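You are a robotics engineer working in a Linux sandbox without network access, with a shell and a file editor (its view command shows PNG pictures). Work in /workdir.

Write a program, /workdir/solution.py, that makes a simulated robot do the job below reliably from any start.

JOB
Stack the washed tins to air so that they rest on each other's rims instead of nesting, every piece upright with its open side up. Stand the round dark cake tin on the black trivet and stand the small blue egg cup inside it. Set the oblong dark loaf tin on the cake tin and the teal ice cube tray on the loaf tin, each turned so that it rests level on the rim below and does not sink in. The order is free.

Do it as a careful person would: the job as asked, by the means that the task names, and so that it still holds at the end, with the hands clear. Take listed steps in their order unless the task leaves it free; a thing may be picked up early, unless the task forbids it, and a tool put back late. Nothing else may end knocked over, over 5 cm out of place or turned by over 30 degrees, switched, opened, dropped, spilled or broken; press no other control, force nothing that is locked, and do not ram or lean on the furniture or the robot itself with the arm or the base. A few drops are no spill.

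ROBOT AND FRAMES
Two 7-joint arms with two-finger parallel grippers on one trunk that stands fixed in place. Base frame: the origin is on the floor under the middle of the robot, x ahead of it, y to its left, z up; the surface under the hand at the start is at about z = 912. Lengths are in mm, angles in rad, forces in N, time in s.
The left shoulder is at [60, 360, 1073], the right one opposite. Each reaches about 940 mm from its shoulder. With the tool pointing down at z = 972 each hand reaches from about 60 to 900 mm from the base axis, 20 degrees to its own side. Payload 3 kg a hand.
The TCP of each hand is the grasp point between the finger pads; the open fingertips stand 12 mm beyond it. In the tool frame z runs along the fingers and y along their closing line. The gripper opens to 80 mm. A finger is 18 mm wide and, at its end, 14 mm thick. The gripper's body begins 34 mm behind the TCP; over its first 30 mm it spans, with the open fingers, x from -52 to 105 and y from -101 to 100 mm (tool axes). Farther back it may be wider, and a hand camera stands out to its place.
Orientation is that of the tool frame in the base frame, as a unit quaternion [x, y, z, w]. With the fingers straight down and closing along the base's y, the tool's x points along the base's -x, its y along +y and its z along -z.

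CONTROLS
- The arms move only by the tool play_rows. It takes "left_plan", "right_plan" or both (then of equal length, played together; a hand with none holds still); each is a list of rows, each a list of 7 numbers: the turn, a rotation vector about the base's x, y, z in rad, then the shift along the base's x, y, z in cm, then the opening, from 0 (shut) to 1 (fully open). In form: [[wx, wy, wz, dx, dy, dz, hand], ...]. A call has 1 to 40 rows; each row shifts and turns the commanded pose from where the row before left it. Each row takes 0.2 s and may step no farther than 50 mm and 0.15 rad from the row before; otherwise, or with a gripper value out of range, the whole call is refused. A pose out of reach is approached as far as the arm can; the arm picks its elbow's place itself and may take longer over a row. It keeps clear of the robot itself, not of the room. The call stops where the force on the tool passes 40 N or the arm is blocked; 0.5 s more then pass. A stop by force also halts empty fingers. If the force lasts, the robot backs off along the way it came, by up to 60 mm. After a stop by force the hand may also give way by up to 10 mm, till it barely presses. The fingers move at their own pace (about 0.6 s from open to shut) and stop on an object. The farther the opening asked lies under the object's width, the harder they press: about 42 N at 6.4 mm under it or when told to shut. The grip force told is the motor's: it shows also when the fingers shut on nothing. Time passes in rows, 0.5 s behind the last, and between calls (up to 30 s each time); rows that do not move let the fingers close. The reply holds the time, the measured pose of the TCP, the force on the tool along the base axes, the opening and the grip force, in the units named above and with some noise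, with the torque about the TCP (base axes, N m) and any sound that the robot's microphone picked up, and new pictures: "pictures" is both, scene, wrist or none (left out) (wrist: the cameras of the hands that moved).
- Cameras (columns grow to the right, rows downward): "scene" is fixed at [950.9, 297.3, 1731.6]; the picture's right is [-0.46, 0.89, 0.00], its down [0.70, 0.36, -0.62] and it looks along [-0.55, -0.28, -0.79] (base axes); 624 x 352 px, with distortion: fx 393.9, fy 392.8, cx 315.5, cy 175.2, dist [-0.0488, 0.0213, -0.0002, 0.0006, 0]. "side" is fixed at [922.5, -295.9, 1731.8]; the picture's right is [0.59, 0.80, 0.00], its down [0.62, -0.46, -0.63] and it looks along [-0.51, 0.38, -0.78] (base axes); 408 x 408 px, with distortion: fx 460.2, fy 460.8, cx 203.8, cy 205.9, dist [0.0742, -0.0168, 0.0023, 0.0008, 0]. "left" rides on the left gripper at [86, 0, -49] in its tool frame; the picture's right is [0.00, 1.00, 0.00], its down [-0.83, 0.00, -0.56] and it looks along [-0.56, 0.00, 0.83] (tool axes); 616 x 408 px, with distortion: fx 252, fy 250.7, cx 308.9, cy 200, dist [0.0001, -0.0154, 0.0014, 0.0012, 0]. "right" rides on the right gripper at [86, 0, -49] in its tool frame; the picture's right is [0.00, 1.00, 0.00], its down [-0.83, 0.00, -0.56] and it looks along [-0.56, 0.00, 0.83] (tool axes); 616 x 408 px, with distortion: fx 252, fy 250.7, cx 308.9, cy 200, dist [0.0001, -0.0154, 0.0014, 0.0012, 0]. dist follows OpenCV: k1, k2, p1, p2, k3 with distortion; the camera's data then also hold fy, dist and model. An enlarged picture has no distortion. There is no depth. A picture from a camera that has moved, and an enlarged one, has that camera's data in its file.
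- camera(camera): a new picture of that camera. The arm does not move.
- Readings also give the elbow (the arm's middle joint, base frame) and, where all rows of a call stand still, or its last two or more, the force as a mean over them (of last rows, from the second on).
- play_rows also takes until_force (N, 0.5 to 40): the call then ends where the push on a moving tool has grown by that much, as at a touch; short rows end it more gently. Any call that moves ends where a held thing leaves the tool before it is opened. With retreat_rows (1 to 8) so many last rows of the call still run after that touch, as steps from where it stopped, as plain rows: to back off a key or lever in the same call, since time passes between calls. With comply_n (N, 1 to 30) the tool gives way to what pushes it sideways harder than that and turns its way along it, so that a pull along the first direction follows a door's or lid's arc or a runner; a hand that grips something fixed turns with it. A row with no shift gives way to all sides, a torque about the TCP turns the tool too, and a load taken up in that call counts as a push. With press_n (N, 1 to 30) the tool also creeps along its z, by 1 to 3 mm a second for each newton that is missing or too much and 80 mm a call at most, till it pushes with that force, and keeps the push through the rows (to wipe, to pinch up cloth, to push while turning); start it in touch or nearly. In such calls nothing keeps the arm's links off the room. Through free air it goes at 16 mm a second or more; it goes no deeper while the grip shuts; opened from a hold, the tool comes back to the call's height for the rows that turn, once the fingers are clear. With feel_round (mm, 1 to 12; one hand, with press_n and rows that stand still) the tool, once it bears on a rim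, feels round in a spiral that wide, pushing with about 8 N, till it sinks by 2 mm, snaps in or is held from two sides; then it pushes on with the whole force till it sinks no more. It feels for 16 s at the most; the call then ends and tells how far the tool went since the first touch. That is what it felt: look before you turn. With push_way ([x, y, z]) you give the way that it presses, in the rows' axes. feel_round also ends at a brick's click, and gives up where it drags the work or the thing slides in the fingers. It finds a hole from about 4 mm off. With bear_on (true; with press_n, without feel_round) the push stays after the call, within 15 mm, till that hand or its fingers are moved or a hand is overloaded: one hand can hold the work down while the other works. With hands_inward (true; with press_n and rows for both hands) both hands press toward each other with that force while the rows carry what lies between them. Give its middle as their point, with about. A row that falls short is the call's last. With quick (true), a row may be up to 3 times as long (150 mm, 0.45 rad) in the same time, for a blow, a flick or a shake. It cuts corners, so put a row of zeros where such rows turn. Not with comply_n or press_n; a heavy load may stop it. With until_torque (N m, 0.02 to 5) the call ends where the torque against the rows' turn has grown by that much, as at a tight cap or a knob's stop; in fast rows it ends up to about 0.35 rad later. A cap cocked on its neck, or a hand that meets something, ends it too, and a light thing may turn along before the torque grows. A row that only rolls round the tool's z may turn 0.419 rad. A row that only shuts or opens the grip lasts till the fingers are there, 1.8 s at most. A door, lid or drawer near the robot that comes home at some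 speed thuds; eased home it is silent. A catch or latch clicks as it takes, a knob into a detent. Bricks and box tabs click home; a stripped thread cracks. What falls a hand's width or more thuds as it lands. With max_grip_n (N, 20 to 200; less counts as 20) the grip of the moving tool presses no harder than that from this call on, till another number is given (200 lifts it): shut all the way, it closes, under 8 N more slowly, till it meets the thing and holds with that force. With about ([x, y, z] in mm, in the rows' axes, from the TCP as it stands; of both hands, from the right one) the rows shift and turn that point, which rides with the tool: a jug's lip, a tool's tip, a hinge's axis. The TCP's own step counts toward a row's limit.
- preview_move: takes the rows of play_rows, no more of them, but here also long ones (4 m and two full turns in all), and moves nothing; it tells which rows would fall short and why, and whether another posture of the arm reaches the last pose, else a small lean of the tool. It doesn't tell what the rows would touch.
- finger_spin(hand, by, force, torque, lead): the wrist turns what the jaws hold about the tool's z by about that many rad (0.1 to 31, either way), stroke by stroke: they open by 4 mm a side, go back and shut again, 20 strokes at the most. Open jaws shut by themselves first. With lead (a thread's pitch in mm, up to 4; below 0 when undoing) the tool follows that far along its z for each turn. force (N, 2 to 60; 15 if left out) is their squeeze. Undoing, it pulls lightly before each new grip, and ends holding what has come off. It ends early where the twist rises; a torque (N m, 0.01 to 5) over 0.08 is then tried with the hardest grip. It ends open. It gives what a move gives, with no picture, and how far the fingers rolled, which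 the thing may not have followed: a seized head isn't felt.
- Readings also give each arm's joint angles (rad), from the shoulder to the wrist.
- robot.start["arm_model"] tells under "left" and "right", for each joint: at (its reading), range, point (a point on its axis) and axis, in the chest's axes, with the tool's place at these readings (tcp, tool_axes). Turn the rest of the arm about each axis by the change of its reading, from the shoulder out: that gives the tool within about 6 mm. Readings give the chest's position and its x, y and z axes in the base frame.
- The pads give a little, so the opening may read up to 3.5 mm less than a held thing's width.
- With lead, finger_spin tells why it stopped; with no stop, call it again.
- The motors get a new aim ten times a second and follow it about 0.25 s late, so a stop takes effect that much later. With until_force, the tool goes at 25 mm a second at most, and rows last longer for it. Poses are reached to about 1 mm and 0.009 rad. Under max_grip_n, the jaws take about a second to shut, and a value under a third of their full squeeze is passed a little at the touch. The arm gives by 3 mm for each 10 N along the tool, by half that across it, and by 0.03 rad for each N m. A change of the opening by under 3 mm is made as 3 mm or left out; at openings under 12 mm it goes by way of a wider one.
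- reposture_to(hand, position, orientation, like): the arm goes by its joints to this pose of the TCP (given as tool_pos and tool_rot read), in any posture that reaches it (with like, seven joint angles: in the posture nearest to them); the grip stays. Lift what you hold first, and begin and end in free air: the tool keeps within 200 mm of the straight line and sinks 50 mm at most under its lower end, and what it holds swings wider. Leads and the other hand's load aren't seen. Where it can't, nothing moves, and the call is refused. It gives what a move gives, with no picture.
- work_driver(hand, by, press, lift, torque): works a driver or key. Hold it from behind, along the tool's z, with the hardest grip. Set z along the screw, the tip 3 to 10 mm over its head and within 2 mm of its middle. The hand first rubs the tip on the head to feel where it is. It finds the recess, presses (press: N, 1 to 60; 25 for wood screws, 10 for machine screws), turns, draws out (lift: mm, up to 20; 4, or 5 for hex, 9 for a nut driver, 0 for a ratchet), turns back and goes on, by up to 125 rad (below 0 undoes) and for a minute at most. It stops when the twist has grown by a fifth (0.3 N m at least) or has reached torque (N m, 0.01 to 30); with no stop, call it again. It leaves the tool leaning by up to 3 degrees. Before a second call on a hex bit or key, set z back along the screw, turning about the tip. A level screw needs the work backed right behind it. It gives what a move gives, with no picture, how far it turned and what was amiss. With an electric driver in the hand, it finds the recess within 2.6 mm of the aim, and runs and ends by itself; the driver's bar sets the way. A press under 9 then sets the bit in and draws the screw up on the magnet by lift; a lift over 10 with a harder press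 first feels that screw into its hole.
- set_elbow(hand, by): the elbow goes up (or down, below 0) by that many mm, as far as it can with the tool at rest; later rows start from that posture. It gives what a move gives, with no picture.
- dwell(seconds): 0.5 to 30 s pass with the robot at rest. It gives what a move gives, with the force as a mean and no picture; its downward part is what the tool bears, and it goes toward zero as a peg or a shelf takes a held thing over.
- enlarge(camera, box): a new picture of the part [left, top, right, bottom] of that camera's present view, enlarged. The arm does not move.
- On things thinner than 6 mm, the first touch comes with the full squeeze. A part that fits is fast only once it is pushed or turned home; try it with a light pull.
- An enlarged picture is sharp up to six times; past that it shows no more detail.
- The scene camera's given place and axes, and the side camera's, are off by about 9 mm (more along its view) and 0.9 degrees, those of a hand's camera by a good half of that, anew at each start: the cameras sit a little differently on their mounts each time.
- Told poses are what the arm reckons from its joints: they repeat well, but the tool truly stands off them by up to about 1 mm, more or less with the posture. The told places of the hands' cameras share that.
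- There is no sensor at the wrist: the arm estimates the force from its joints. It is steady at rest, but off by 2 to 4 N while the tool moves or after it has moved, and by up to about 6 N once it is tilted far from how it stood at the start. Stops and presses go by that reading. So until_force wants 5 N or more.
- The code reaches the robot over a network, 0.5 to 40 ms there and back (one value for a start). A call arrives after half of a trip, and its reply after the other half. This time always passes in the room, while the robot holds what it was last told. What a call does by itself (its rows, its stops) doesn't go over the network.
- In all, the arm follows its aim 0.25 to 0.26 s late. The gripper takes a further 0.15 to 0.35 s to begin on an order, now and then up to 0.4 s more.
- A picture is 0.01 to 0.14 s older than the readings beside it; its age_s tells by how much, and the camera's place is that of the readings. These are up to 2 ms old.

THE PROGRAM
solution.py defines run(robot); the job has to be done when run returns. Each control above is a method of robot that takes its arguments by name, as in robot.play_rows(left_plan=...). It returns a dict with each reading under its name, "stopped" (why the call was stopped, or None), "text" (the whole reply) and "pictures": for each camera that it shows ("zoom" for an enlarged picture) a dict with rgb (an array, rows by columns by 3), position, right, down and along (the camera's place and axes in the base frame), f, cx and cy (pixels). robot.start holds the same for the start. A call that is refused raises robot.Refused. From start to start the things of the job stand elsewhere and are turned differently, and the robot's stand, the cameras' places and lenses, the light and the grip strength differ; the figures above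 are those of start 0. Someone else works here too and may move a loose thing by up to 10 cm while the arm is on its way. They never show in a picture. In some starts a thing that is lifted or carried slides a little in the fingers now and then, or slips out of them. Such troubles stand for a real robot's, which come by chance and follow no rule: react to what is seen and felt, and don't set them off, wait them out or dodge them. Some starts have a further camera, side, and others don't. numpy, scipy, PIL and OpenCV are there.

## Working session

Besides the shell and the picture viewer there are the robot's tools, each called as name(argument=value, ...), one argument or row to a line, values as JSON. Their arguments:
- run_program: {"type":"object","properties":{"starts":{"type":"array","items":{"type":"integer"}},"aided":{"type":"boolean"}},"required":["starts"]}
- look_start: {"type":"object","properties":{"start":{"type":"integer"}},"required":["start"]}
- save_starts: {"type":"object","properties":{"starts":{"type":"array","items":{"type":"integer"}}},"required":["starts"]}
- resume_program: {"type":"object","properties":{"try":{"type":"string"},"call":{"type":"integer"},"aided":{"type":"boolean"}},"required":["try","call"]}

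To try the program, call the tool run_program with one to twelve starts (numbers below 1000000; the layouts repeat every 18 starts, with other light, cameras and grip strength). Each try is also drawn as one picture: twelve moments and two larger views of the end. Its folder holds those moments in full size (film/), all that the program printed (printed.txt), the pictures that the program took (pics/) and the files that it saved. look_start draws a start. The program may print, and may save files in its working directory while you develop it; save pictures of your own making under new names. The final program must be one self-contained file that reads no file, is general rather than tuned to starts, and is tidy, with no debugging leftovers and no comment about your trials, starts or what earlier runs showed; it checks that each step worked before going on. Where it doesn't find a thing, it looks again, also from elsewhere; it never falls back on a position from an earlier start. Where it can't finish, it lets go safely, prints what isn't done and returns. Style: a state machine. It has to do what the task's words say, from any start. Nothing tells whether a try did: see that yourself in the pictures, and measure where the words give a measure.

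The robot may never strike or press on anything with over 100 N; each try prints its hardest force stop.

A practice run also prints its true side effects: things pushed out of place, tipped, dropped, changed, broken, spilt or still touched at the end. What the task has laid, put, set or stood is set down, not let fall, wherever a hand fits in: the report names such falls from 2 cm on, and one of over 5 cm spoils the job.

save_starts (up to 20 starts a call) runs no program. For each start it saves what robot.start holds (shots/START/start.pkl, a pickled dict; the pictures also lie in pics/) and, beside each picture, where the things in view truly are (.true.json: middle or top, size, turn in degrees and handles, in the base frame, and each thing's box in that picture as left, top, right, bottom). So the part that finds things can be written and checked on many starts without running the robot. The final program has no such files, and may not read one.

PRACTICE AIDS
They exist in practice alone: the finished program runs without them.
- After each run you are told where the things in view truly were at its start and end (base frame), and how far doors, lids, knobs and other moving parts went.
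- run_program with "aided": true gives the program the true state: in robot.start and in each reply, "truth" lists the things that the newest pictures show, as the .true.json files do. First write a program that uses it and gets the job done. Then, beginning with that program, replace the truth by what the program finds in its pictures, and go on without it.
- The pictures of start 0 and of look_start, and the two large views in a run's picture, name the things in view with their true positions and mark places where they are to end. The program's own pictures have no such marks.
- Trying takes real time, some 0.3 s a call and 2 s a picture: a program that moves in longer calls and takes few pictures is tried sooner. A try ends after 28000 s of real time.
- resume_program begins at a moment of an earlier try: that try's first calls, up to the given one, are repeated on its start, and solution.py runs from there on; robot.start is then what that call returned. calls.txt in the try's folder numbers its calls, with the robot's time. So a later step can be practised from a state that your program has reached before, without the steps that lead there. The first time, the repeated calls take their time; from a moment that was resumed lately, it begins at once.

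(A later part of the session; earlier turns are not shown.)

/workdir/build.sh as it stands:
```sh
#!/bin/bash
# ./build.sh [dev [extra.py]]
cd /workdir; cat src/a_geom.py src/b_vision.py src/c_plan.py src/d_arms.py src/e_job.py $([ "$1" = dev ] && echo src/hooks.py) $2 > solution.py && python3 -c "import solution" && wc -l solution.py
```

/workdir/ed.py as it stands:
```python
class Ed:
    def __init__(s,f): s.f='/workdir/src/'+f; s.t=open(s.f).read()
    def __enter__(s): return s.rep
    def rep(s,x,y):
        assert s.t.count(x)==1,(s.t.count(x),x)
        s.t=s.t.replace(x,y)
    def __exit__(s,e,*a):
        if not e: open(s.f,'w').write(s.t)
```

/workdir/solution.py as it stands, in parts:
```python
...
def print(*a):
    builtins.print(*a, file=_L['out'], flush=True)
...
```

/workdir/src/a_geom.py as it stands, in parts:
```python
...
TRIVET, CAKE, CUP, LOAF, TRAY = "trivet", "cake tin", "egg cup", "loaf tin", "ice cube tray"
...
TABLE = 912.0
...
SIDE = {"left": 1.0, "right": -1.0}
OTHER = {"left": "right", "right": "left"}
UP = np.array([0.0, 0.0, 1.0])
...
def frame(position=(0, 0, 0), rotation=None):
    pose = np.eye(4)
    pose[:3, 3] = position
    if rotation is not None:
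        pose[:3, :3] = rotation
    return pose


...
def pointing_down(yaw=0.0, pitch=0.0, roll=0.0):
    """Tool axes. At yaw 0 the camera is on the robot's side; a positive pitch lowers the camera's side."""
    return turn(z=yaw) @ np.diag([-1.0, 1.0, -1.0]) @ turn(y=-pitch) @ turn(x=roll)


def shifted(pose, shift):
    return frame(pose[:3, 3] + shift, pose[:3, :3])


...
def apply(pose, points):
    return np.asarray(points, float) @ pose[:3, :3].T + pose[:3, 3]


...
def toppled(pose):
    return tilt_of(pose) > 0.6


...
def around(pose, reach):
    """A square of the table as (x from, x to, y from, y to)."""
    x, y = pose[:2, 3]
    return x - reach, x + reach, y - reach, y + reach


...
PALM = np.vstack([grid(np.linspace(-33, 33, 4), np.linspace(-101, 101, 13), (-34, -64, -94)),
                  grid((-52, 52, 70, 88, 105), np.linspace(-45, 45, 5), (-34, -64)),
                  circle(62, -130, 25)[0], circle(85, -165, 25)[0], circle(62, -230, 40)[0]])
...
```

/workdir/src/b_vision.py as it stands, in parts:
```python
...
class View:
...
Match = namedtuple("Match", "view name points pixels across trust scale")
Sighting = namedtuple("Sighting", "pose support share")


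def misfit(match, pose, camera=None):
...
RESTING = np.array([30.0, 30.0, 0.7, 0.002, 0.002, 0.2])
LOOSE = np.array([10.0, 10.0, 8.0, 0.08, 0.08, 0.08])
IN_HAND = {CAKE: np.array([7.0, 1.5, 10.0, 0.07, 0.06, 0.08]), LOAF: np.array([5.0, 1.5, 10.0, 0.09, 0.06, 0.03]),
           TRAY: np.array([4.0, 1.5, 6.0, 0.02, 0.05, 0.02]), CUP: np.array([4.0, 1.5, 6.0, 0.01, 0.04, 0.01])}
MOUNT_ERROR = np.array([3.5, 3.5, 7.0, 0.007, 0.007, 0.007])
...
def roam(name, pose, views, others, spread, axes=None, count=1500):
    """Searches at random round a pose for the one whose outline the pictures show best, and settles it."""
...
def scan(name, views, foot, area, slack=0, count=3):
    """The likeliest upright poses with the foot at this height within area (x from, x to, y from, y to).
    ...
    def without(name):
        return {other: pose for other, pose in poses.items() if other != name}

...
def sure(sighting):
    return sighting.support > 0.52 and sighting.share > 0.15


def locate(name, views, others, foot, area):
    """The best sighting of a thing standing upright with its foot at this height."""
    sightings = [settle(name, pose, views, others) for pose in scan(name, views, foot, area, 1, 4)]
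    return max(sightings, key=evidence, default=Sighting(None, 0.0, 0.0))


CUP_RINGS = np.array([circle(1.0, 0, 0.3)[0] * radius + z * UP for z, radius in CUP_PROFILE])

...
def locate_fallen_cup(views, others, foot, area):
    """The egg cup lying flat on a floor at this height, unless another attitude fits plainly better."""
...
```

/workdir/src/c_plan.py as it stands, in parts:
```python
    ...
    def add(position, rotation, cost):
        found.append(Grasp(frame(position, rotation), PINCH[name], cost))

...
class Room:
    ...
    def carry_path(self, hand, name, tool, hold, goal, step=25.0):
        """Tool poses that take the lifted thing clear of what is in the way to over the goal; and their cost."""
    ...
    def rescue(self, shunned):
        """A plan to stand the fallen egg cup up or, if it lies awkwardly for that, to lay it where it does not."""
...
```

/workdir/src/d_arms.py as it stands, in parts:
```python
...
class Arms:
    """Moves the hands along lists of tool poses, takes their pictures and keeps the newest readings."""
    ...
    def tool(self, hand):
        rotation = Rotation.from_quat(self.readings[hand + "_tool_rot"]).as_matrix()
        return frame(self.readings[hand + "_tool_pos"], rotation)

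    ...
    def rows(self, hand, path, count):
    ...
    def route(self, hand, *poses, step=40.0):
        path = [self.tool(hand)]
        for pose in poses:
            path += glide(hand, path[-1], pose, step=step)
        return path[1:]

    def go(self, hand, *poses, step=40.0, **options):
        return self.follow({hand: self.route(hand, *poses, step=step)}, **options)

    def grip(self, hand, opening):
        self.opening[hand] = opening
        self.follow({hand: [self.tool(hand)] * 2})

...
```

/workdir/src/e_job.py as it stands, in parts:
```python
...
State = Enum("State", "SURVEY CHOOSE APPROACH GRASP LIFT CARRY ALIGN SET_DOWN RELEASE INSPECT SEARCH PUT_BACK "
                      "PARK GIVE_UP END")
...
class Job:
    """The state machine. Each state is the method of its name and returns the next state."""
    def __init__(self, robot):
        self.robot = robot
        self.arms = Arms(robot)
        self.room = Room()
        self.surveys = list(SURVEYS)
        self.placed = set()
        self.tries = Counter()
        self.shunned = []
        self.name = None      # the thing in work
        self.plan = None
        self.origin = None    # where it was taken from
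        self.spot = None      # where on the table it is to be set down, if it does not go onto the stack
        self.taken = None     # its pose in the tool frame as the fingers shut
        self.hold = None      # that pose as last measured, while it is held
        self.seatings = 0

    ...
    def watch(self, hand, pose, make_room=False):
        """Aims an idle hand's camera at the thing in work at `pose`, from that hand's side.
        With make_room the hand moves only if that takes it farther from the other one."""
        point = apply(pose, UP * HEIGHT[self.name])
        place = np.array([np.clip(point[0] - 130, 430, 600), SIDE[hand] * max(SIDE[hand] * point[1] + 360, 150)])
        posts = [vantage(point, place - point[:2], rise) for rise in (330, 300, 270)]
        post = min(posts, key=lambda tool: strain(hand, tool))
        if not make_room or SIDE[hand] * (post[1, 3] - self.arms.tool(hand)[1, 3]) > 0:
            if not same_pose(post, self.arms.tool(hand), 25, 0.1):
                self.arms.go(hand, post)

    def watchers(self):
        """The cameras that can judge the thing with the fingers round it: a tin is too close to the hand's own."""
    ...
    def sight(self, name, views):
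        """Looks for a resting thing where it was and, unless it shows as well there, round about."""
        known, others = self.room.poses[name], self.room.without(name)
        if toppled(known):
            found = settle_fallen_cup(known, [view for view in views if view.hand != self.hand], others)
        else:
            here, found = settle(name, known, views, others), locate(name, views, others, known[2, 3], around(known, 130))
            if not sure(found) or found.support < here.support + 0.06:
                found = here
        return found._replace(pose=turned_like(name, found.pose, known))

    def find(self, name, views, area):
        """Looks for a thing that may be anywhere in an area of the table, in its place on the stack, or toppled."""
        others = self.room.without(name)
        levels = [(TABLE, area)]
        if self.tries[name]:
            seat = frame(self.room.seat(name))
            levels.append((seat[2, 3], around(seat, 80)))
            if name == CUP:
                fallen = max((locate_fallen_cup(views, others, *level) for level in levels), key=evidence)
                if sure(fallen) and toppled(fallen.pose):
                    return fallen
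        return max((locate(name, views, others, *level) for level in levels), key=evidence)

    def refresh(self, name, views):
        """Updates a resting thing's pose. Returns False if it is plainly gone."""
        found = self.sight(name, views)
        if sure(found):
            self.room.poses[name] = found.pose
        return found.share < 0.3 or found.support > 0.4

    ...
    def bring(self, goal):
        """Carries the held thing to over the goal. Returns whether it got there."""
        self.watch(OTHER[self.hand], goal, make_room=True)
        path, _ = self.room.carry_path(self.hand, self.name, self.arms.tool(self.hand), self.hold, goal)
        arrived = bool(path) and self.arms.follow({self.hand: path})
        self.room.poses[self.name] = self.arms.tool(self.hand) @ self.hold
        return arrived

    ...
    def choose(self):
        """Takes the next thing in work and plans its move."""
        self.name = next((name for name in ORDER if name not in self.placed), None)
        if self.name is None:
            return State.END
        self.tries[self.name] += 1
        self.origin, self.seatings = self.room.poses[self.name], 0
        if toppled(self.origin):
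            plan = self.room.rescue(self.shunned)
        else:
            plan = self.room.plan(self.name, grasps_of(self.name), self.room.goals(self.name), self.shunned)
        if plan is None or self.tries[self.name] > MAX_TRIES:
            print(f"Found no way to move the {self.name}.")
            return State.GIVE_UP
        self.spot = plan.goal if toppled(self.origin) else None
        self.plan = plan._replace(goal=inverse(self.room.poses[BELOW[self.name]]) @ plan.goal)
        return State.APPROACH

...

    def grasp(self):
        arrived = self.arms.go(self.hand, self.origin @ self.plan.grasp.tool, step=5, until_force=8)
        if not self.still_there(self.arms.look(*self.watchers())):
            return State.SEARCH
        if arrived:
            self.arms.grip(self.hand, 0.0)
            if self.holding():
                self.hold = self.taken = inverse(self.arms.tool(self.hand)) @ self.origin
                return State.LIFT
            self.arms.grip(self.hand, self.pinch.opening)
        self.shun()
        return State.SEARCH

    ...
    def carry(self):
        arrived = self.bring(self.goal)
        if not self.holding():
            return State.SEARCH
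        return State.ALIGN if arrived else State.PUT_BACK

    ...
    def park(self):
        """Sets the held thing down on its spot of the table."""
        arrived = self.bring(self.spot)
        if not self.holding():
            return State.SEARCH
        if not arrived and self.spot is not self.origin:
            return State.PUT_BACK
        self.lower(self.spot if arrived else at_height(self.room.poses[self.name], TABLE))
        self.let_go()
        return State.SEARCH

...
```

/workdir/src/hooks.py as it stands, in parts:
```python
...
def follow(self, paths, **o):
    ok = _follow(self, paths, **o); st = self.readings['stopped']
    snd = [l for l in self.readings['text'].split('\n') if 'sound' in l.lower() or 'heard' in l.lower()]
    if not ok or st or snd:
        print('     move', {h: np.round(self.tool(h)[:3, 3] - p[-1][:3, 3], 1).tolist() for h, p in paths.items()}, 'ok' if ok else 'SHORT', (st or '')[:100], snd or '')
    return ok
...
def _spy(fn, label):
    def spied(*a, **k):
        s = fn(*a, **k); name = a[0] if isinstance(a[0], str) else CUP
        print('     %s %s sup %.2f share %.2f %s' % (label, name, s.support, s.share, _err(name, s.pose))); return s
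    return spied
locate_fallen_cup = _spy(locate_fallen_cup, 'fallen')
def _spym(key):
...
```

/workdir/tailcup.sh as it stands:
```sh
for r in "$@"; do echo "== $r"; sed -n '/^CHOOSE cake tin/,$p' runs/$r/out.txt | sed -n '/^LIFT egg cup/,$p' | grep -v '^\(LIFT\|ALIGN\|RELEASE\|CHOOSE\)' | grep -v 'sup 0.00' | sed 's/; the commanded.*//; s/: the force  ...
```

```bash
cd /workdir && bash tailcup.sh 009_start22 009_start25 | cut -c1-130; for r in 009_start24 009_start26 009_start29 009_start31; do bash tailcup.sh $r | grep -v 'roam\|  w \|sight  sup 0.[6-9]\|fallen\|^APPR\|^GRASP\|^SET\|^INSP\|in place\|cake' | cut -c1-130; done
```

```text
== 009_start22
     roam  sup 0.86 share 0.98 err [-0.0, 1.0, 1.5] tilt 0.6/1
     w 47.5
SEARCH  #15 t 91.5
The  slipped out of the fingers.
     !! MOVED  [532.0, -248.0, 981.0] -> [8132.0, -10928.0, -59998.0] yaw 3.0 -37.0 tilt 86 
     cpu 5
SURVEY  #16 t 108.8
     fallen  sup 0.08 share 3.00 err [-7590.7, 11360.4, 60933.0] tilt 86.5/86
Not found yet: 
     trivet [738.  48. 913.] err [-1.6, -1.8, 0.7] yaw -0.0 tilt 0.1/0
     cake tin [738.  48. 930.] err [0.2, 0.0, 0.6] tilt 0.0/0
      [ 532. -247.  952.] err [-7600.0, 10681.0, 60980.5] tilt 0.6/86
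     loaf tin [521. 273. 912.] err [-7.3, -0.2, 0.3] yaw -0.4 tilt 0.0/0
     ice cube tray [ 580. -140.  912.] err [0.2, -1.8, 0.1] yaw 0.1 tilt 0.1/0
SURVEY  #17 t 122.3
     fallen  sup 0.08 share 3.00 err [-7595.9, 11356.4, 60933.0] tilt 86.5/86
     find  sup 0.39 share 2.15 err [-7465.5, 11496.4, 60941.1] tilt 0.0/86
     find ice cube tray sup 0.85 share 4.02 err [0.2, 0.2, 0.2] yaw -0.3 tilt 0.0/0
Not found yet: 
     trivet [738.  48. 913.] err [-1.6, -1.8, 0.7] yaw -0.0 tilt 0.1/0
     cake tin [738.  48. 930.] err [0.2, 0.0, 0.6] tilt 0.0/0
      [ 532. -247.  952.] err [-7600.0, 10681.0, 60980.5] tilt 0.6/86
     loaf tin [521. 273. 912.] err [-7.3, -0.2, 0.3] yaw -0.4 tilt 0.0/0
     ice cube tray [ 580. -138.  912.] err [0.2, 0.2, 0.2] yaw -0.3 tilt 0.0/0
     cpu 6
SURVEY  #18 t 136.6
     trivet [738.  48. 913.] err [-1.6, -1.8, 0.7] yaw -0.0 tilt 0.1/0
     cake tin [738.  48. 930.] err [0.2, 0.0, 0.6] tilt 0.0/0
      [ 532. -247.  952.] err [-7600.0, 10681.0, 60980.5] tilt 0.6/86
     loaf tin [521. 273. 912.] err [-7.3, -0.2, 0.3] yaw -0.4 tilt 0.0/0
     ice cube tray [ 580. -138.  912.] err [0.2, 0.2, 0.2] yaw -0.3 tilt 0.0/0
GIVE_UP  #19 t 136.6
cake tin: in place
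: NOT in place
== 009_start25
     roam  sup 0.86 share 0.66 err [-2.8, 0.2, 2.1] tilt 0.9/1
     w 47.9
SEARCH  #18 t 110.9
The  slipped out of the fingers.
     move {'right': [0.3, -0.1, -33.5]} SHORT  
     !! MOVED  [482.0, -233.0, 971.0] -> [526.0, -177.0, 935.0] yaw 105.0 -176.0 tilt 86 
     !! MOVED ice cube tray [516.0, -99.0, 928.0] -> [516.0, -94.0, 928.0] yaw 4.0 5.0 tilt 0 
     move {'right': [29.4, 87.8, -70.7]} SHORT  
     fallen  sup 0.54 share 1.25 err [0.2, 5.1, 20.0] tilt 69.8/86
     find  sup 0.54 share 1.25 err [0.2, 5.1, 20.0] tilt 69.8/86
     spot tilt 0; tool tilts 1 69 most=54.0)
      left cost 5.9 g [ 0.  0. 47.] gc 0.0 at [ 524. -157.  961.] to [480. 100. 959.] twist 0.21 -0.70 stretch 610 384
APPROACH  #20 t 120.1
     move {'right': [65.2, 266.0, -143.3]} SHORT  
     move {'left': [-84.7, 206.7, 127.3]} SHORT  
SEARCH  #21 t 125.3
     move {'right': [63.9, 268.6, -114.0]} SHORT stopped in row 1 (right hand): the arm was blocked (hand on the other arm)
     move {'left': [41.9, 94.0, 47.1]} SHORT  
     fallen  sup 0.58 share 1.00 err [2.0, -20.6, -94.8] tilt 129.8/86
     find  sup 0.58 share 1.00 err [2.0, -20.6, -94.8] tilt 129.8/86
Found no way to move the .
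GIVE_UP  #23 t 128.3
     move {'right': [-0.0, -36.6, -20.5]} SHORT stopped in row 2 (left hand): the arm was blocked (arm near the other arm)
     move {'right': [-0.2, -0.5, -26.6]} SHORT  
cake tin: in place
: NOT in place
== 009_start24
SEARCH  #15 t 97.0
The  slipped out of the fingers.
     !! MOVED  [468.0, -328.0, 982.0] -> [537.0, -293.0, 935.0] yaw -71.0 146.0 tilt 86 
     find  sup 0.74 share 2.00 err [0.4, 1.3, 0.0] tilt 86.5/86
     spot tilt 0; tool tilts 48 39 most=54.0)
      right cost 1.0 g [ 0.  0. 47.] gc 0.0 at [ 548. -280.  936.] to [ 534. -226.  959.] twist -0.27 -0.22 stretch 557 303
     move {'right': [-0.8, -0.1, 0.8]} ok stopped in row 3 (right hand): the held thing left the tool
SEARCH  #20 t 126.1
The  slipped out of the fingers.
     !! MOVED  [537.0, -293.0, 935.0] -> [552.0, -304.0, 935.0] yaw 146.0 -48.0 tilt 86 
     find  sup 0.72 share 2.00 err [-0.0, 0.2, 0.0] tilt 86.5/86
     spot tilt 0; tool tilts 48 39 most=54.0)
      right cost 0.9 g [ 0.  0. 47.] gc 0.0 at [ 563. -292.  936.] to [ 534. -226.  959.] twist -0.25 -0.22 stretch 567 303
PARK  #25 t 151.8
     move {'right': [0.7, 0.7, 11.4]} SHORT stopped in row 9 (right hand) (force)
SEARCH  #26 t 163.4
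     !! MOVED  [552.0, -304.0, 935.0] -> [535.0, -225.0, 943.0] yaw -48.0 -109.0 tilt 0 
     find  sup 0.80 share 1.73 err [1.1, -0.2, 0.0] tilt 0.0/0
      left cost 5.8 g [ 0.  0. 47.] gc -0.0 at [ 536. -225.  959.] to [725. 106. 982.] twist -0.95 -0.95 stretch 672 634
     sight  sup 0.55 share 1.29 err [-0.3, 0.4, -0.2] tilt 0.0/0
CARRY  #31 t 190.3
     move {'left': [1.0, 0.0, 8.6]} SHORT stopped in row 23 (left hand) (force)
== 009_start26
SEARCH  #15 t 92.9
The  slipped out of the fingers.
     move {'right': [-7.7, -8.3, -4.6]} SHORT  
     !! MOVED  [649.0, -414.0, 980.0] -> [700.0, -359.0, 935.0] yaw -70.0 -42.0 tilt 86 
     find  sup 0.76 share 2.00 err [0.8, 0.5, 0.0] tilt 86.5/86
     spot tilt 87; tool tilts 0 0 most=54.0)
      right cost 10.4 g [ 0.  0. 45.] gc 0.0 at [ 711. -349.  936.] to [523.  62. 936.] twist -0.02 0.57 stretch 567 543
     sight  sup 0.05 share 0.00 err [8.2, -17.1, 0.0] tilt 86.5/86
PARK  #20 t 121.4
     move {'right': [-0.2, 0.4, 10.1]} SHORT stopped in row 23 (right hand) (force)
SEARCH  #21 t 138.9
     !! MOVED  [700.0, -359.0, 935.0] -> [526.0, 48.0, 935.0] yaw -42.0 32.0 tilt 86 
     find  sup 0.77 share 2.00 err [-0.0, 0.1, 0.0] tilt 86.5/86
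     spot tilt 0; tool tilts 26 60 most=54.0)
      left cost 0.7 g [ 0.  0. 47.] gc 0.0 at [518.  62. 936.] to [544.  -6. 959.] twist 0.26 -0.08 stretch 383 635
PARK  #26 t 163.0
     move {'left': [0.1, 1.0, 10.5]} SHORT stopped in row 10 (left hand) (force)
     move {'left': [2.7, -3.6, -49.6]} SHORT  
SEARCH  #27 t 177.1
     move {'left': [7.5, 42.9, -24.7]} SHORT  
     move {'left': [0.0, 0.0, -49.5]} SHORT  
     !! MOVED  [526.0, 48.0, 935.0] -> [545.0, -5.0, 943.0] yaw 32.0 -2.0 tilt 0 
     move {'left': [25.4, -67.9, -110.9]} SHORT  
     find  sup 0.87 share 0.98 err [0.5, 0.8, -0.0] tilt 0.0/0
      left cost 2.5 g [ 0.  0. 47.] gc -0.0 at [546.  -4. 959.] to [726.  56. 981.] twist 1.43 1.21 stretch 527 654
     move {'left': [-19.7, -35.3, -49.5]} SHORT  
SEARCH  #30 t 182.9
     move {'left': [7.3, 42.8, -24.8]} SHORT  
     move {'left': [0.0, 0.0, -49.5]} SHORT  
     move {'left': [24.2, -68.3, -110.9]} SHORT  
     find  sup 0.88 share 0.98 err [0.5, 0.8, -0.0] tilt 0.0/0
      left cost 2.5 g [ 0.  0. 47.] gc -0.0 at [545.  -4. 959.] to [726.  56. 981.] twist 0.91 0.69 stretch 527 654
     move {'left': [-19.7, -35.3, -49.5]} SHORT  
SEARCH  #33 t 188.4
     move {'left': [7.3, 42.8, -24.8]} SHORT  
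     move {'left': [0.0, 0.0, -49.5]} SHORT  
     move {'left': [24.3, -68.3, -110.9]} SHORT  
     find  sup 0.87 share 0.98 err [0.5, 0.8, -0.0] tilt 0.0/0
      left cost 3.1 g [ 0.  0. 47.] gc -0.0 at [546.  -4. 959.] to [726.  56. 981.] twist 1.95 1.74 stretch 527 654
     move {'left': [-19.7, -35.3, -49.5]} SHORT  
SEARCH  #36 t 193.8
     move {'left': [7.3, 42.8, -24.8]} SHORT  
     move {'left': [0.0, 0.0, -49.5]} SHORT  
     move {'left': [24.2, -68.3, -110.9]} SHORT  
     find  sup 0.87 share 0.98 err [0.5, 0.8, -0.0] tilt 0.0/0
      right cost 4.4 g [ 0.  0. 47.] gc -0.0 at [545.  -4. 959.] to [699.  20. 981.] twist -0.89 -0.80 stretch 522 665
CARRY  #41 t 217.9
     move {'right': [0.3, -0.1, 12.1]} SHORT stopped in row 23 (right hand) (force)
== 009_start29
SEARCH  #15 t 95.2
The  slipped out of the fingers.
     !! MOVED  [639.0, -385.0, 981.0] -> [668.0, -327.0, 935.0] yaw 122.0 161.0 tilt 86 
     find  sup 0.76 share 2.00 err [-0.0, 0.4, 0.0] tilt 86.5/86
     spot tilt 87; tool tilts 0 0 most=34.0)
      right cost 12.2 g [ 0.  0. 19.] gc 1.0 at [ 664. -338.  934.] to [ 647. -394.  934.] twist 0.37 1.72 stretch 520 504
PARK  #20 t 127.8
     move {'right': [15.5, 54.7, 0.0]} SHORT stopped in row 4 (right hand): the held thing left the tool
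SEARCH  #21 t 130.7
The  slipped out of the fingers.
     !! MOVED  [668.0, -327.0, 935.0] -> [588.0, -381.0, 935.0] yaw 161.0 33.0 tilt 86 
     find  sup 0.72 share 2.00 err [0.4, -0.6, 0.0] tilt 86.5/86
     spot tilt 0; tool tilts 48 39 most=54.0)
      right cost 0.7 g [ 0.  0. 47.] gc 0.0 at [ 591. -366.  936.] to [ 644. -328.  959.] twist 0.38 0.42 stretch 489 440
PARK  #26 t 159.9
     move {'right': [0.2, -0.1, 10.4]} SHORT stopped in row 10 (right hand) (force)
SEARCH  #27 t 174.5
     !! MOVED  [588.0, -381.0, 935.0] -> [644.0, -329.0, 943.0] yaw 33.0 54.0 tilt 0 
     find  sup 0.75 share 1.91 err [-0.1, -0.3, 0.1] tilt 0.0/0
      right cost 2.8 g [ 0.  0. 47.] gc -0.0 at [ 644. -329.  959.] to [650.  70. 981.] twist -0.84 -0.89 stretch 505 652
CARRY  #32 t 194.1
     move {'right': [0.9, 0.8, 7.7]} SHORT stopped in row 22 (right hand) (force)
== 009_start31
SEARCH  #15 t 90.0
The  slipped out of the fingers.
     !! MOVED  [501.0, -430.0, 982.0] -> [531.0, -324.0, 935.0] yaw 33.0 -12.0 tilt 86 
     find  sup 0.74 share 2.00 err [0.3, 1.1, 0.0] tilt 86.5/86
     spot tilt 0; tool tilts 48 39 most=54.0)
      right cost 0.8 g [ 0.  0. 47.] gc 0.0 at [ 535. -307.  936.] to [ 547. -315.  959.] twist 0.16 0.01 stretch 473 310
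PARK  #20 t 121.3
     move {'right': [1.0, -1.0, 11.1]} SHORT stopped in row 10 (right hand) (force)
SEARCH  #21 t 134.8
     !! MOVED  [531.0, -324.0, 935.0] -> [548.0, -315.0, 943.0] yaw -12.0 -32.0 tilt 0 
     find  sup 0.89 share 1.75 err [-0.3, -0.6, -0.2] tilt 0.0/0
      right cost 2.0 g [ 0.  0. 47.] gc -0.0 at [ 548. -316.  959.] to [678.  39. 980.] twist 0.95 1.00 stretch 412 657
CARRY  #26 t 157.4
     move {'right': [0.4, 0.1, 13.1]} SHORT stopped in row 23 (right hand) (force)
```

```bash
cd /workdir && grep -n -A8 'GRASP egg cup #18' runs/009_start29/out.txt runs/009_start24/out.txt | cut -c1-200; awk '$2>160 && $2<184' runs/009_start26/calls.txt; cat src/a_geom.py src/b_vision.py src/c_plan.py src/d_arms.py > solution.py && cat >> solution.py <<'E'

def run(robot):
    out=open('out.txt','w')
    A=Arms(robot); h='left'
    print(robot.start['text'],file=out)
    A.go(h,shifted(A.tool(h),UP*50)); print(A.readings['text'],file=out)
    p=A.route(h,shifted(A.tool(h),UP*50))
    print(robot.preview_move(left_plan=A.rows(h,p,len(p)))['text'],file=out)
E
```

```text
runs/009_start29/out.txt:54:GRASP egg cup #18 t 122.5
runs/009_start29/out.txt-55-     sight egg cup sup 0.74 share 0.16 err [1.2, 6.2, 0.0] yaw 0.0 tilt 86.5/86
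runs/009_start29/out.txt-56-     w 26.2 slide [0.6, -0.7, 0.6] [0.2, -0.0, -0.1] F [1.7, -1.0, 0.9]
runs/009_start29/out.txt-57-LIFT egg cup #19 t 126.7
runs/009_start29/out.txt-58-     w 26.2 slide [0.6, -0.7, 0.6] [0.2, -0.0, -0.1] F [0.0, -0.6, -2.4]
runs/009_start29/out.txt-59-PARK egg cup #20 t 127.8
runs/009_start29/out.txt-60-     move {'right': [15.5, 54.7, 0.0]} SHORT stopped in row 4 (right hand): the held thing left the tool; the commanded pose is now the measured  
runs/009_start29/out.txt-61-     w 0.0 slide [0.6, -0.7, 0.6] [0.2, -0.0, -0.1] F [-0.2, -0.7, -0.2]
runs/009_start29/out.txt-62-SEARCH egg cup #21 t 130.7
--
runs/009_start24/out.txt:54:GRASP egg cup #18 t 120.2
runs/009_start24/out.txt-55-     sight egg cup sup 0.74 share 0.24 err [1.2, -1.3, 0.0] yaw 0.0 tilt 86.5/86
runs/009_start24/out.txt-56-     w 48.0 slide [-0.4, -0.5, 0.6] [0.2, 0.5, 0.1] F [1.0, -2.3, -0.7]
runs/009_start24/out.txt-57-LIFT egg cup #19 t 125.0
runs/009_start24/out.txt-58-     move {'right': [-0.8, -0.1, 0.8]} ok stopped in row 3 (right hand): the held thing left the tool; the commanded pose is now the measured  
runs/009_start24/out.txt-59-     w 34.9 slide [-0.4, -0.5, 0.6] [0.2, 0.5, 0.1] F [1.0, -3.9, -1.3]
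runs/009_start24/out.txt-60-SEARCH egg cup #20 t 126.1
runs/009_start24/out.txt-61-The egg cup slipped out of the fingers.
runs/009_start24/out.txt-62-     !! MOVED egg cup [537.0, -293.0, 935.0] -> [552.0, -304.0, 935.0] yaw 146.0 -48.0 tilt 86 (in work: egg cup)
83 161.8 s play_rows
84 163.0 s play_rows
85 164.1 s play_rows
86 170.2 s play_rows
87 172.7 s play_rows
88 174.0 s play_rows
89 175.1 s play_rows
90 177.1 s play_rows
91 177.8 s play_rows
92 178.5 s play_rows
93 178.6 s camera
94 179.9 s play_rows
95 179.9 s camera
96 182.9 s play_rows
97 183.7 s play_rows
```

resume_program(
  try="009_start26",
  call=90,
  aided=false,
)

```text
start 26: the program ran to its end; ended at 178 s after 2 calls; force stops 0; side effects: none; picture: runs/010_start26/film.png
truly, at the start (base frame, mm): cake tin middle [530.0, 50.0, 949.0], turned 0.0 degrees; trivet middle [740.0, 50.0, 921.0], turned -90.0 degrees; egg cup middle [649.0, -415.0, 943.0], turned -70.0 degrees; loaf tin middle [600.0, 270.0, 947.0], turned 0.0 degrees; ice cube tray middle [532.0, -267.0, 928.0], turned -94.0 degrees; tea towel middle [618.0, 550.0, 915.0], its own corners [[493.0, 392.0, 913.0], [498.0, 393.0, 915.0], [497.0, 400.0, 916.0], [498.0, 404.0, 918.0]], 26% lying open; saucepan lid middle [953.0, -116.0, 1027.0], turned -130.0 degrees; colander middle [940.0, 380.0, 974.0], turned -80.0 degrees; saucepan middle [900.0, -180.0, 961.0], turned -130.0 degrees
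truly, at the end (base frame, mm): cake tin middle [738.0, 48.0, 967.0], turned 1.0 degrees; trivet middle [740.0, 50.0, 921.0], turned -90.0 degrees; egg cup middle [545.0, -5.0, 943.0], turned -2.0 degrees; loaf tin middle [600.0, 270.0, 947.0], turned 0.0 degrees; ice cube tray middle [532.0, -267.0, 928.0], turned -94.0 degrees; saucepan lid middle [953.0, -116.0, 1027.0], turned -130.0 degrees
truly, parts that move: dial turns from 0 (shut) to 355 (open) degrees: 0 at the start, 0 to 0 on the way, 0 at the end
```

```bash
cd /workdir && cut -c1-400 runs/010_start26/out.txt
```

```text
clock: 177.1
left_tool_pos: [525.8, -39.6, 1120.6]
left_tool_rot: [0.662, 0.556, 0.383, -0.325]
left_wrist_force: [-1.8, 2.8, -0.1]
left_moment: [0.0, -0.24, -0.25]
left_gripper_width: 68.1
left_gripper_force: 0.1
left_joint angles: [0.791, 0.695, 0.293, 1.089, -0.92, 2.175, -0.86]
left_elbow: [228.1, 156.0, 1264.9]
left hand out of reach, approached as far as the arm can: row 7 (row 7: the arm would meet the other arm; short by 23.0 mm and 0.0 rad)
right_tool_pos: [459.8, -272.4, 1295.7]
right_tool_rot: [-0.577, 0.788, 0.126, 0.172]
right_wrist_force: [0.8, -3.5, -1.1]
right_moment: [0.33, 0.05, -0.16]
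right_gripper_width: 79.9
right_gripper_force: 0.1
right_joint angles: [0.883, -0.716, -0.564, 2.131, -0.033, 1.358, -0.876]
right_elbow: [-4.0, -506.9, 1357.1]
left joints allow a turn about the tool's z of: [2.793, -2.967]
chest position: [-0.1, 0.1, 1073.1]
chest axes: [[1.0, 0.0, 0.0], [0.0, 1.0, 0.0001], [0.0, -0.0001, 1.0]]
clock: 178.3
left_tool_pos: [525.9, -39.5, 1120.7]
left_tool_rot: [0.662, 0.556, 0.383, -0.324]
left_wrist_force: [-1.9, 2.9, 0.4]
left_moment: [-0.05, -0.22, -0.27]
left_gripper_width: 80.0
left_gripper_force: 0.1
left_joint angles: [0.791, 0.695, 0.293, 1.089, -0.922, 2.176, -0.86]
left_elbow: [228.1, 156.0, 1264.9]
left hand out of reach, approached as far as the arm can: row 1 (row 1: the arm would meet the other arm; short by 25.0 mm and 0.0 rad)
right_tool_pos: [459.7, -272.4, 1295.7]
right_tool_rot: [-0.577, 0.788, 0.126, 0.172]
right_wrist_force: [0.7, -3.6, -1.0]
right_moment: [0.35, 0.04, -0.16]
right_gripper_width: 79.9
right_gripper_force: 0.1
right_joint angles: [0.883, -0.716, -0.564, 2.131, -0.033, 1.358, -0.876]
right_elbow: [-4.0, -506.9, 1357.1]
left joints allow a turn about the tool's z of: [2.793, -2.967]
chest position: [-0.1, 0.1, 1073.1]
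chest axes: [[1.0, 0.0, 0.0], [0.0, 1.0, 0.0], [0.0, 0.0, 1.0]]
left hand would fall short: row 1, 2 (row 1: the arm would meet the other arm; short by 25.0 mm and 0.0 rad; no clear posture reaches the last pose from here; it does with the tool turned by [0.332, -0.244, -0.332] rad about the base axes)
```

View /workdir/runs/010_start26/film.png

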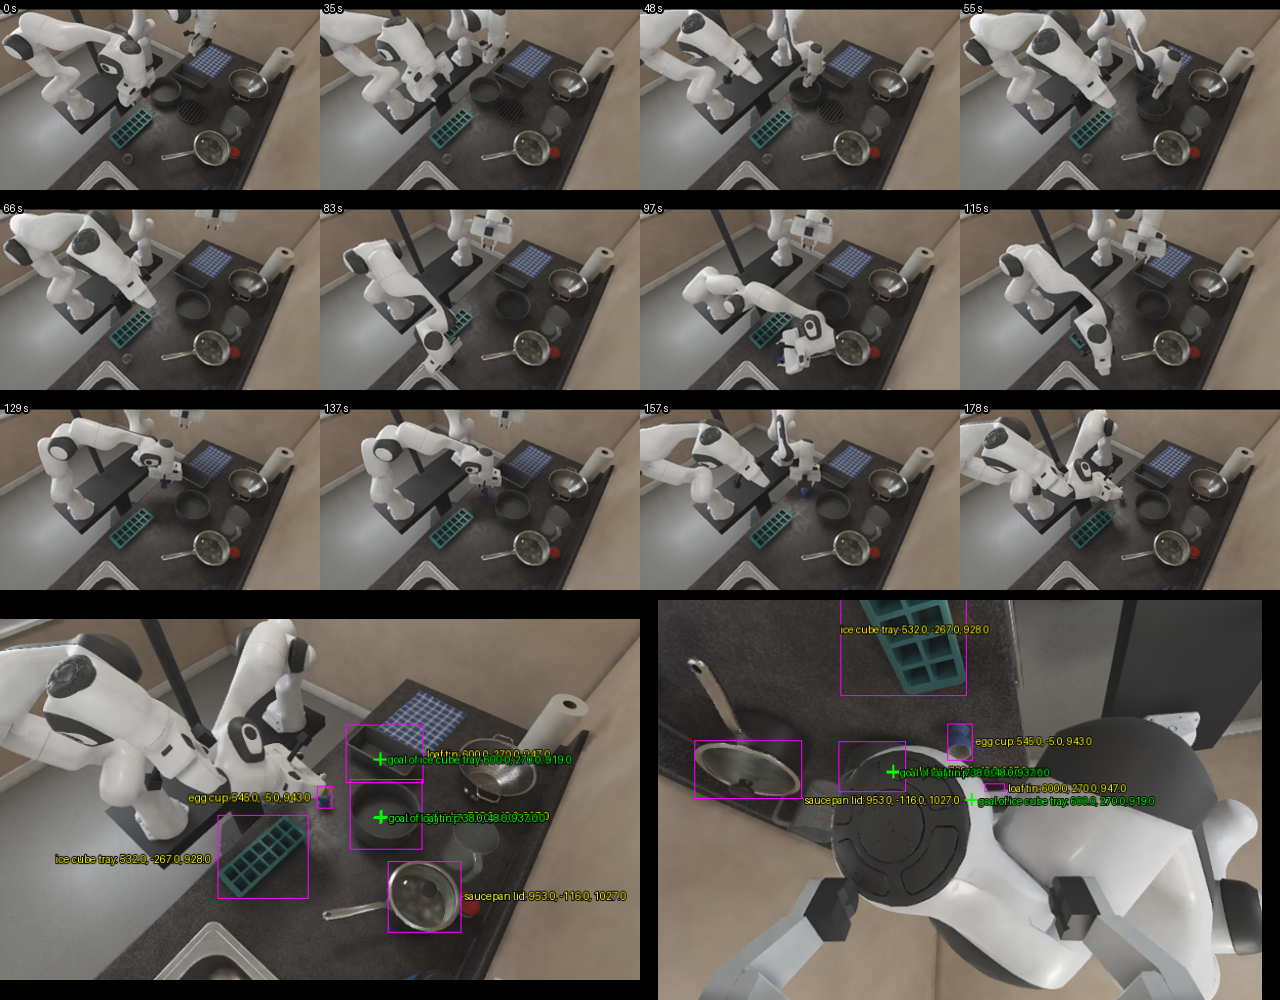

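```bash
cd /workdir && python3 - <<'E'
from ed import Ed
with Ed('d_arms.py') as rep:
    rep('''    def go(self, hand, *poses, step=40.0, **options):
        return self.follow({hand: self.route(hand, *poses, step=step)}, **options)
''','''    def lead(self, hand, path, **options):
        """Plays a path for the hand that has the right of way: the other one withdraws if it is in the way."""
        if self.follow({hand: path}, **options):
            return True
        if "other arm" not in self.readings["text"]:
            return False
        self.withdraw(OTHER[hand])
        reached = int(np.argmin([np.linalg.norm(apply(pose, PALM) - apply(self.tool(hand), PALM)) for pose in path]))
        return self.follow({hand: self.route(hand, path[reached]) + path[reached + 1:]}, **options)

    def go(self, hand, *poses, step=40.0, **options):
        return self.lead(hand, self.route(hand, *poses, step=step), **options)

    def withdraw(self, hand):
        self.follow({hand: self.route(hand, frame((440, 500 * SIDE[hand], 1270), pointing_down()))})
''')
with Ed('e_job.py') as rep:
    rep('''                self.arms.go(hand, post)

    def watchers''','''                self.arms.follow({hand: self.arms.route(hand, post)})

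    def watchers''')
    rep('''        self.watch(OTHER[self.hand], goal, make_room=True)
        path, _ =''','''        path, _ =''')
    rep('self.arms.follow({self.hand: path})','self.arms.lead(self.hand, path)')
    rep('''        arrived = self.bring(self.goal)
''','''        self.watch(OTHER[self.hand], self.goal, make_room=True)
        arrived = self.bring(self.goal)
''')
    rep('''        arrived = self.bring(self.spot)
''','''        self.arms.withdraw(OTHER[self.hand])
        arrived = self.bring(self.spot)
''')
    rep('if sure(fallen) and toppled(fallen.pose):','if sure(fallen) and fallen.share > 1.5 and toppled(fallen.pose):')
with Ed('hooks.py') as rep:
    rep("""'ok' if ok else 'SHORT', (st or '')[:100], snd or '')""","""'ok' if ok else 'SHORT', (st or '')[:100], snd or '', *[l[l.find('(row'):][:70] for l in self.readings['text'].split('\\n') if 'out of reach' in l])""")
E
grep -h -i 'sound\|thud\|heard' runs/00[689]*/out.txt | head -5
```

```text
(no output)
```

```bash
cd /workdir && python3 - <<'E'
from ed import Ed
with Ed('b_vision.py') as rep:
    rep('''LOOSE = np.array([10.0, 10.0, 8.0, 0.08, 0.08, 0.08])
''','''LOOSE = np.array([10.0, 10.0, 8.0, 0.08, 0.08, 0.08])
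LEANING = np.array([12.0, 12.0, 10.0, 0.16, 0.16, 0.08])
''')
    rep('''CUP_RINGS = np.array(''','''def locate_leaning(name, views, others, area):
    """The best sighting of a thing that has come to rest partly on something else."""
    poses = [pose for foot in (TABLE + 10, TABLE + 35) for pose in scan(name, views, foot, area, 3, 2)]
    return max((roam(name, pose, views, others, LEANING) for pose in poses), key=evidence, default=UNSEEN)


CUP_RINGS = np.array(''')
    rep('default=Sighting(None, 0.0, 0.0))','default=UNSEEN)')
    rep('''Sighting = namedtuple("Sighting", "pose support share")
''','''Sighting = namedtuple("Sighting", "pose support share")
UNSEEN = Sighting(None, 0.0, 0.0)
''')
with Ed('e_job.py') as rep:
    t=open('src/e_job.py').read()
    rep(t[t.index('    def find(self'):t.index('    def refresh(self')],'''    def find(self, name, views, area):
        """Looks for a thing in an area of the table. One that has been handled may also be on the stack,
        lean on something or have toppled."""
        others = self.room.without(name)
        if name not in self.handled:
            return locate(name, views, others, TABLE, area)
        seat = frame(self.room.seat(name))
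        levels = (TABLE, area), (seat[2, 3], around(seat, 80))
        level = max((locate(name, views, others, *where) for where in levels), key=evidence)
        if name == CUP:
            fallen = max((locate_fallen_cup(views, others, *where) for where in levels), key=evidence)
            return fallen if sure(fallen) and fallen.share > 1.5 and toppled(fallen.pose) else level
        leaning = locate_leaning(name, views, others, area)
        return leaning if leaning.share > 1.2 and leaning.support > level.support + 0.06 else level

''')
    rep('''        self.placed = set()
''','''        self.handled = set()
        self.placed = set()
''')
    rep('''    def grasp(self):
''','''    def grasp(self):
        self.handled.add(self.name)
''')
    rep('''        if toppled(self.origin):
            plan = self.room.rescue(self.shunned)
''','''        fallen = self.name == CUP and toppled(self.origin)
        if fallen:
            plan = self.room.rescue(self.shunned)
''')
    rep('self.spot = plan.goal if toppled(self.origin) else None','self.spot = plan.goal if fallen else None')
    rep('''        if toppled(known):
            found = settle_fallen_cup''','''        if name == CUP and toppled(known):
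            found = settle_fallen_cup''')
with Ed('hooks.py') as rep:
    rep("locate_fallen_cup = _spy(locate_fallen_cup, 'fallen')","locate_leaning = _spy(locate_leaning, 'leaning')")
E
cat > src/m_drop.py <<'E'

_carry = Job.carry
def carry(self):
    D = self.__dict__.setdefault('dropped', set())
    if self.name != CUP and self.name not in D:
        D.add(self.name); A, h = self.arms, self.hand
        rng = np.random.default_rng(int(time.time()))
        self.watch(OTHER[h], self.goal, make_room=True)
        path, _ = self.room.carry_path(h, self.name, A.tool(h), self.hold, self.goal)
        n = int(len(path) * rng.uniform(0.35, 0.8)) if self.name == CAKE else int(rng.integers(1, 4))
        A.lead(h, path[:n]); self.room.poses[self.name] = A.tool(h) @ self.hold
        A.grip(h, 30.0); self.robot.dwell(seconds=1); print('     DROPPED at', self.room.poses[self.name][:3, 3].round())
        return State.SEARCH
    return _carry(self)
Job.carry = carry
E
./build.sh dev src/m_drop.py
```

```text
1507 solution.py
```

run_program(
  starts=[23,27,28,30,33],
  aided=true,
)

```text
start 23: the program ran to its end; ended at 359 s after 195 calls; force stops 0; side effects: none; picture: runs/011_start23/film.png
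truly, at the start (base frame, mm): cake tin middle [530.0, 0.0, 949.0], turned 0.0 degrees; trivet middle [740.0, 0.0, 921.0], turned -90.0 degrees; egg cup middle [780.0, -466.0, 943.0], turned 20.0 degrees; loaf tin middle [600.0, 220.0, 947.0], turned 0.0 degrees; ice cube tray middle [534.0, -200.0, 928.0], turned 12.0 degrees; tea towel middle [618.0, 500.0, 915.0], its own corners [[493.0, 342.0, 913.0], [498.0, 343.0, 915.0], [497.0, 350.0, 916.0], [498.0, 354.0, 918.0]], 26% lying open
truly, at the end (base frame, mm): cake tin middle [738.0, -1.0, 967.0], turned -10.0 degrees; trivet middle [740.0, 0.0, 921.0], turned -90.0 degrees; egg cup middle [712.0, -18.0, 965.0], turned 49.0 degrees; loaf tin middle [738.0, -2.0, 1040.0], turned 41.0 degrees; ice cube tray middle [739.0, -2.0, 1091.0], turned 146.0 degrees
truly, parts that move: top left unit drawer slides from 0 (shut) to 600 (open) mm: 0 at the start, 0 to 0 on the way, 0 at the end; dial turns from 0 (shut) to 355 (open) degrees: 0 at the start, 0 to 0 on the way, 0 at the end; second left unit drawer slides from 0 (shut) to 600 (open) mm: 0 at the start, 0 to 0 on the way, 0 at the end

start 27: the program ran to its end; ended at 315 s after 179 calls; force stops 0; side effects: none; picture: runs/011_start27/film.png
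truly, at the start (base frame, mm): cake tin middle [514.0, 28.0, 949.0], turned -178.0 degrees; trivet middle [740.0, 0.0, 921.0], turned -90.0 degrees; egg cup middle [557.0, -296.0, 943.0], turned -123.0 degrees; loaf tin middle [550.0, 223.0, 947.0], turned 2.0 degrees; ice cube tray middle [580.0, -190.0, 928.0], turned 0.0 degrees; tea towel middle [618.0, 500.0, 915.0], its own corners [[493.0, 342.0, 913.0], [498.0, 343.0, 915.0], [497.0, 350.0, 916.0], [498.0, 354.0, 918.0]], 26% lying open; saucepan lid middle [953.0, -166.0, 1027.0], turned -130.0 degrees; saucepan middle [900.0, -230.0, 961.0], turned -130.0 degrees; flask cup middle [1050.0, -370.0, 1144.0], turned -90.0 degrees
truly, at the end (base frame, mm): cake tin middle [737.0, 0.0, 967.0], turned -159.0 degrees; trivet middle [740.0, 0.0, 921.0], turned -90.0 degrees; egg cup middle [711.0, -18.0, 965.0], turned -124.0 degrees; loaf tin middle [738.0, 0.0, 1040.0], turned -59.0 degrees; ice cube tray middle [739.0, 0.0, 1091.0], turned 32.0 degrees
truly, parts that move: dial turns from 0 (shut) to 355 (open) degrees: 0 at the start, 0 to 0 on the way, 0 at the end; top left unit drawer slides from 0 (shut) to 600 (open) mm: 0 at the start, 0 to 0 on the way, 0 at the end

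start 28: the program ran to its end; ended at 291 s after 167 calls; force stops 0; side effects: none; picture: runs/011_start28/film.png
truly, at the start (base frame, mm): cake tin middle [530.0, 100.0, 949.0], turned 0.0 degrees; trivet middle [740.0, 100.0, 921.0], turned -90.0 degrees; egg cup middle [559.0, -387.0, 943.0], turned -159.0 degrees; loaf tin middle [632.0, 316.0, 947.0], turned 170.0 degrees; ice cube tray middle [574.0, -173.0, 928.0], turned -84.0 degrees
truly, at the end (base frame, mm): cake tin middle [737.0, 98.0, 967.0], turned 5.0 degrees; trivet middle [740.0, 100.0, 921.0], turned -90.0 degrees; egg cup middle [727.0, 92.0, 965.0], turned -101.0 degrees; loaf tin middle [736.0, 97.0, 1040.0], turned -159.0 degrees; ice cube tray middle [735.0, 100.0, 1091.0], turned -68.0 degrees
truly, parts that move: dishwasher program dial turns from 0 (shut) to 240 (open) degrees: 0 at the start, 0 to 0 on the way, 0 at the end; top left unit drawer slides from 0 (shut) to 600 (open) mm: 0 at the start, 0 to 0 on the way, 0 at the end; dial turns from 0 (shut) to 355 (open) degrees: 0 at the start, 0 to 0 on the way, 0 at the end; second left unit drawer slides from 0 (shut) to 600 (open) mm: 0 at the start, 0 to 0 on the way, 0 at the end

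start 30: the program ran to its end; ended at 317 s after 177 calls; force stops 0; side effects: none; picture: runs/011_start30/film.png
truly, at the start (base frame, mm): cake tin middle [480.0, 50.0, 949.0], turned 0.0 degrees; trivet middle [690.0, 50.0, 921.0], turned -90.0 degrees; egg cup middle [522.0, -274.0, 943.0], turned 92.0 degrees; loaf tin middle [567.0, 254.0, 947.0], turned -171.0 degrees; ice cube tray middle [530.0, -140.0, 928.0], turned 0.0 degrees; saucepan lid middle [903.0, -116.0, 1027.0], turned -130.0 degrees; saucepan middle [850.0, -180.0, 961.0], turned -130.0 degrees; flask cup middle [1000.0, -320.0, 1144.0], turned -90.0 degrees; tea towel middle [568.0, 550.0, 915.0], its own corners [[443.0, 392.0, 913.0], [448.0, 393.0, 915.0], [447.0, 400.0, 916.0], [448.0, 404.0, 918.0]], 26% lying open
truly, at the end (base frame, mm): cake tin middle [687.0, 46.0, 967.0], turned 14.0 degrees; trivet middle [690.0, 50.0, 921.0], turned -90.0 degrees; egg cup middle [674.0, 39.0, 965.0], turned 123.0 degrees; loaf tin middle [686.0, 44.0, 1040.0], turned 175.0 degrees; ice cube tray middle [686.0, 45.0, 1091.0], turned 86.0 degrees
truly, parts that move: dishwasher power button slides from 0 (shut) to 2 (open) mm: -0 at the start, -0 to -0 on the way, -0 at the end; dishwasher program dial turns from 0 (shut) to 240 (open) degrees: 0 at the start, 0 to 0 on the way, 0 at the end; top left unit drawer slides from 0 (shut) to 600 (open) mm: 0 at the start, 0 to 0 on the way, 0 at the end; dial turns from 0 (shut) to 355 (open) degrees: 0 at the start, 0 to 0 on the way, 0 at the end; second left unit drawer slides from 0 (shut) to 600 (open) mm: 0 at the start, 0 to 0 on the way, 0 at the end

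start 33: the program ran to its end; ended at 293 s after 167 calls; force stops 0; side effects: none; picture: runs/011_start33/film.png
truly, at the start (base frame, mm): cake tin middle [530.0, 50.0, 949.0], turned 0.0 degrees; trivet middle [740.0, 50.0, 921.0], turned -90.0 degrees; egg cup middle [517.0, -338.0, 943.0], turned 169.0 degrees; loaf tin middle [600.0, 270.0, 947.0], turned 0.0 degrees; ice cube tray middle [580.0, -140.0, 928.0], turned 0.0 degrees; saucepan lid middle [953.0, -116.0, 1027.0], turned -130.0 degrees; saucepan middle [900.0, -180.0, 961.0], turned -130.0 degrees; tea towel middle [618.0, 550.0, 915.0], its own corners [[493.0, 392.0, 913.0], [498.0, 393.0, 915.0], [497.0, 400.0, 916.0], [498.0, 404.0, 918.0]], 26% lying open; flask cup middle [1050.0, -320.0, 1144.0], turned -90.0 degrees
truly, at the end (base frame, mm): cake tin middle [738.0, 46.0, 967.0], turned 0.0 degrees; trivet middle [740.0, 50.0, 921.0], turned -90.0 degrees; egg cup middle [701.0, 20.0, 965.0], turned -162.0 degrees; loaf tin middle [736.0, 42.0, 1040.0], turned 24.0 degrees; ice cube tray middle [735.0, 42.0, 1091.0], turned -65.0 degrees
truly, parts that move: top left unit drawer slides from 0 (shut) to 600 (open) mm: 0 at the start, 0 to 0 on the way, 0 at the end; dial turns from 0 (shut) to 355 (open) degrees: 0 at the start, 0 to 0 on the way, 0 at the end; second left unit drawer slides from 0 (shut) to 600 (open) mm: 0 at the start, 0 to 0 on the way, 0 at the end
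```

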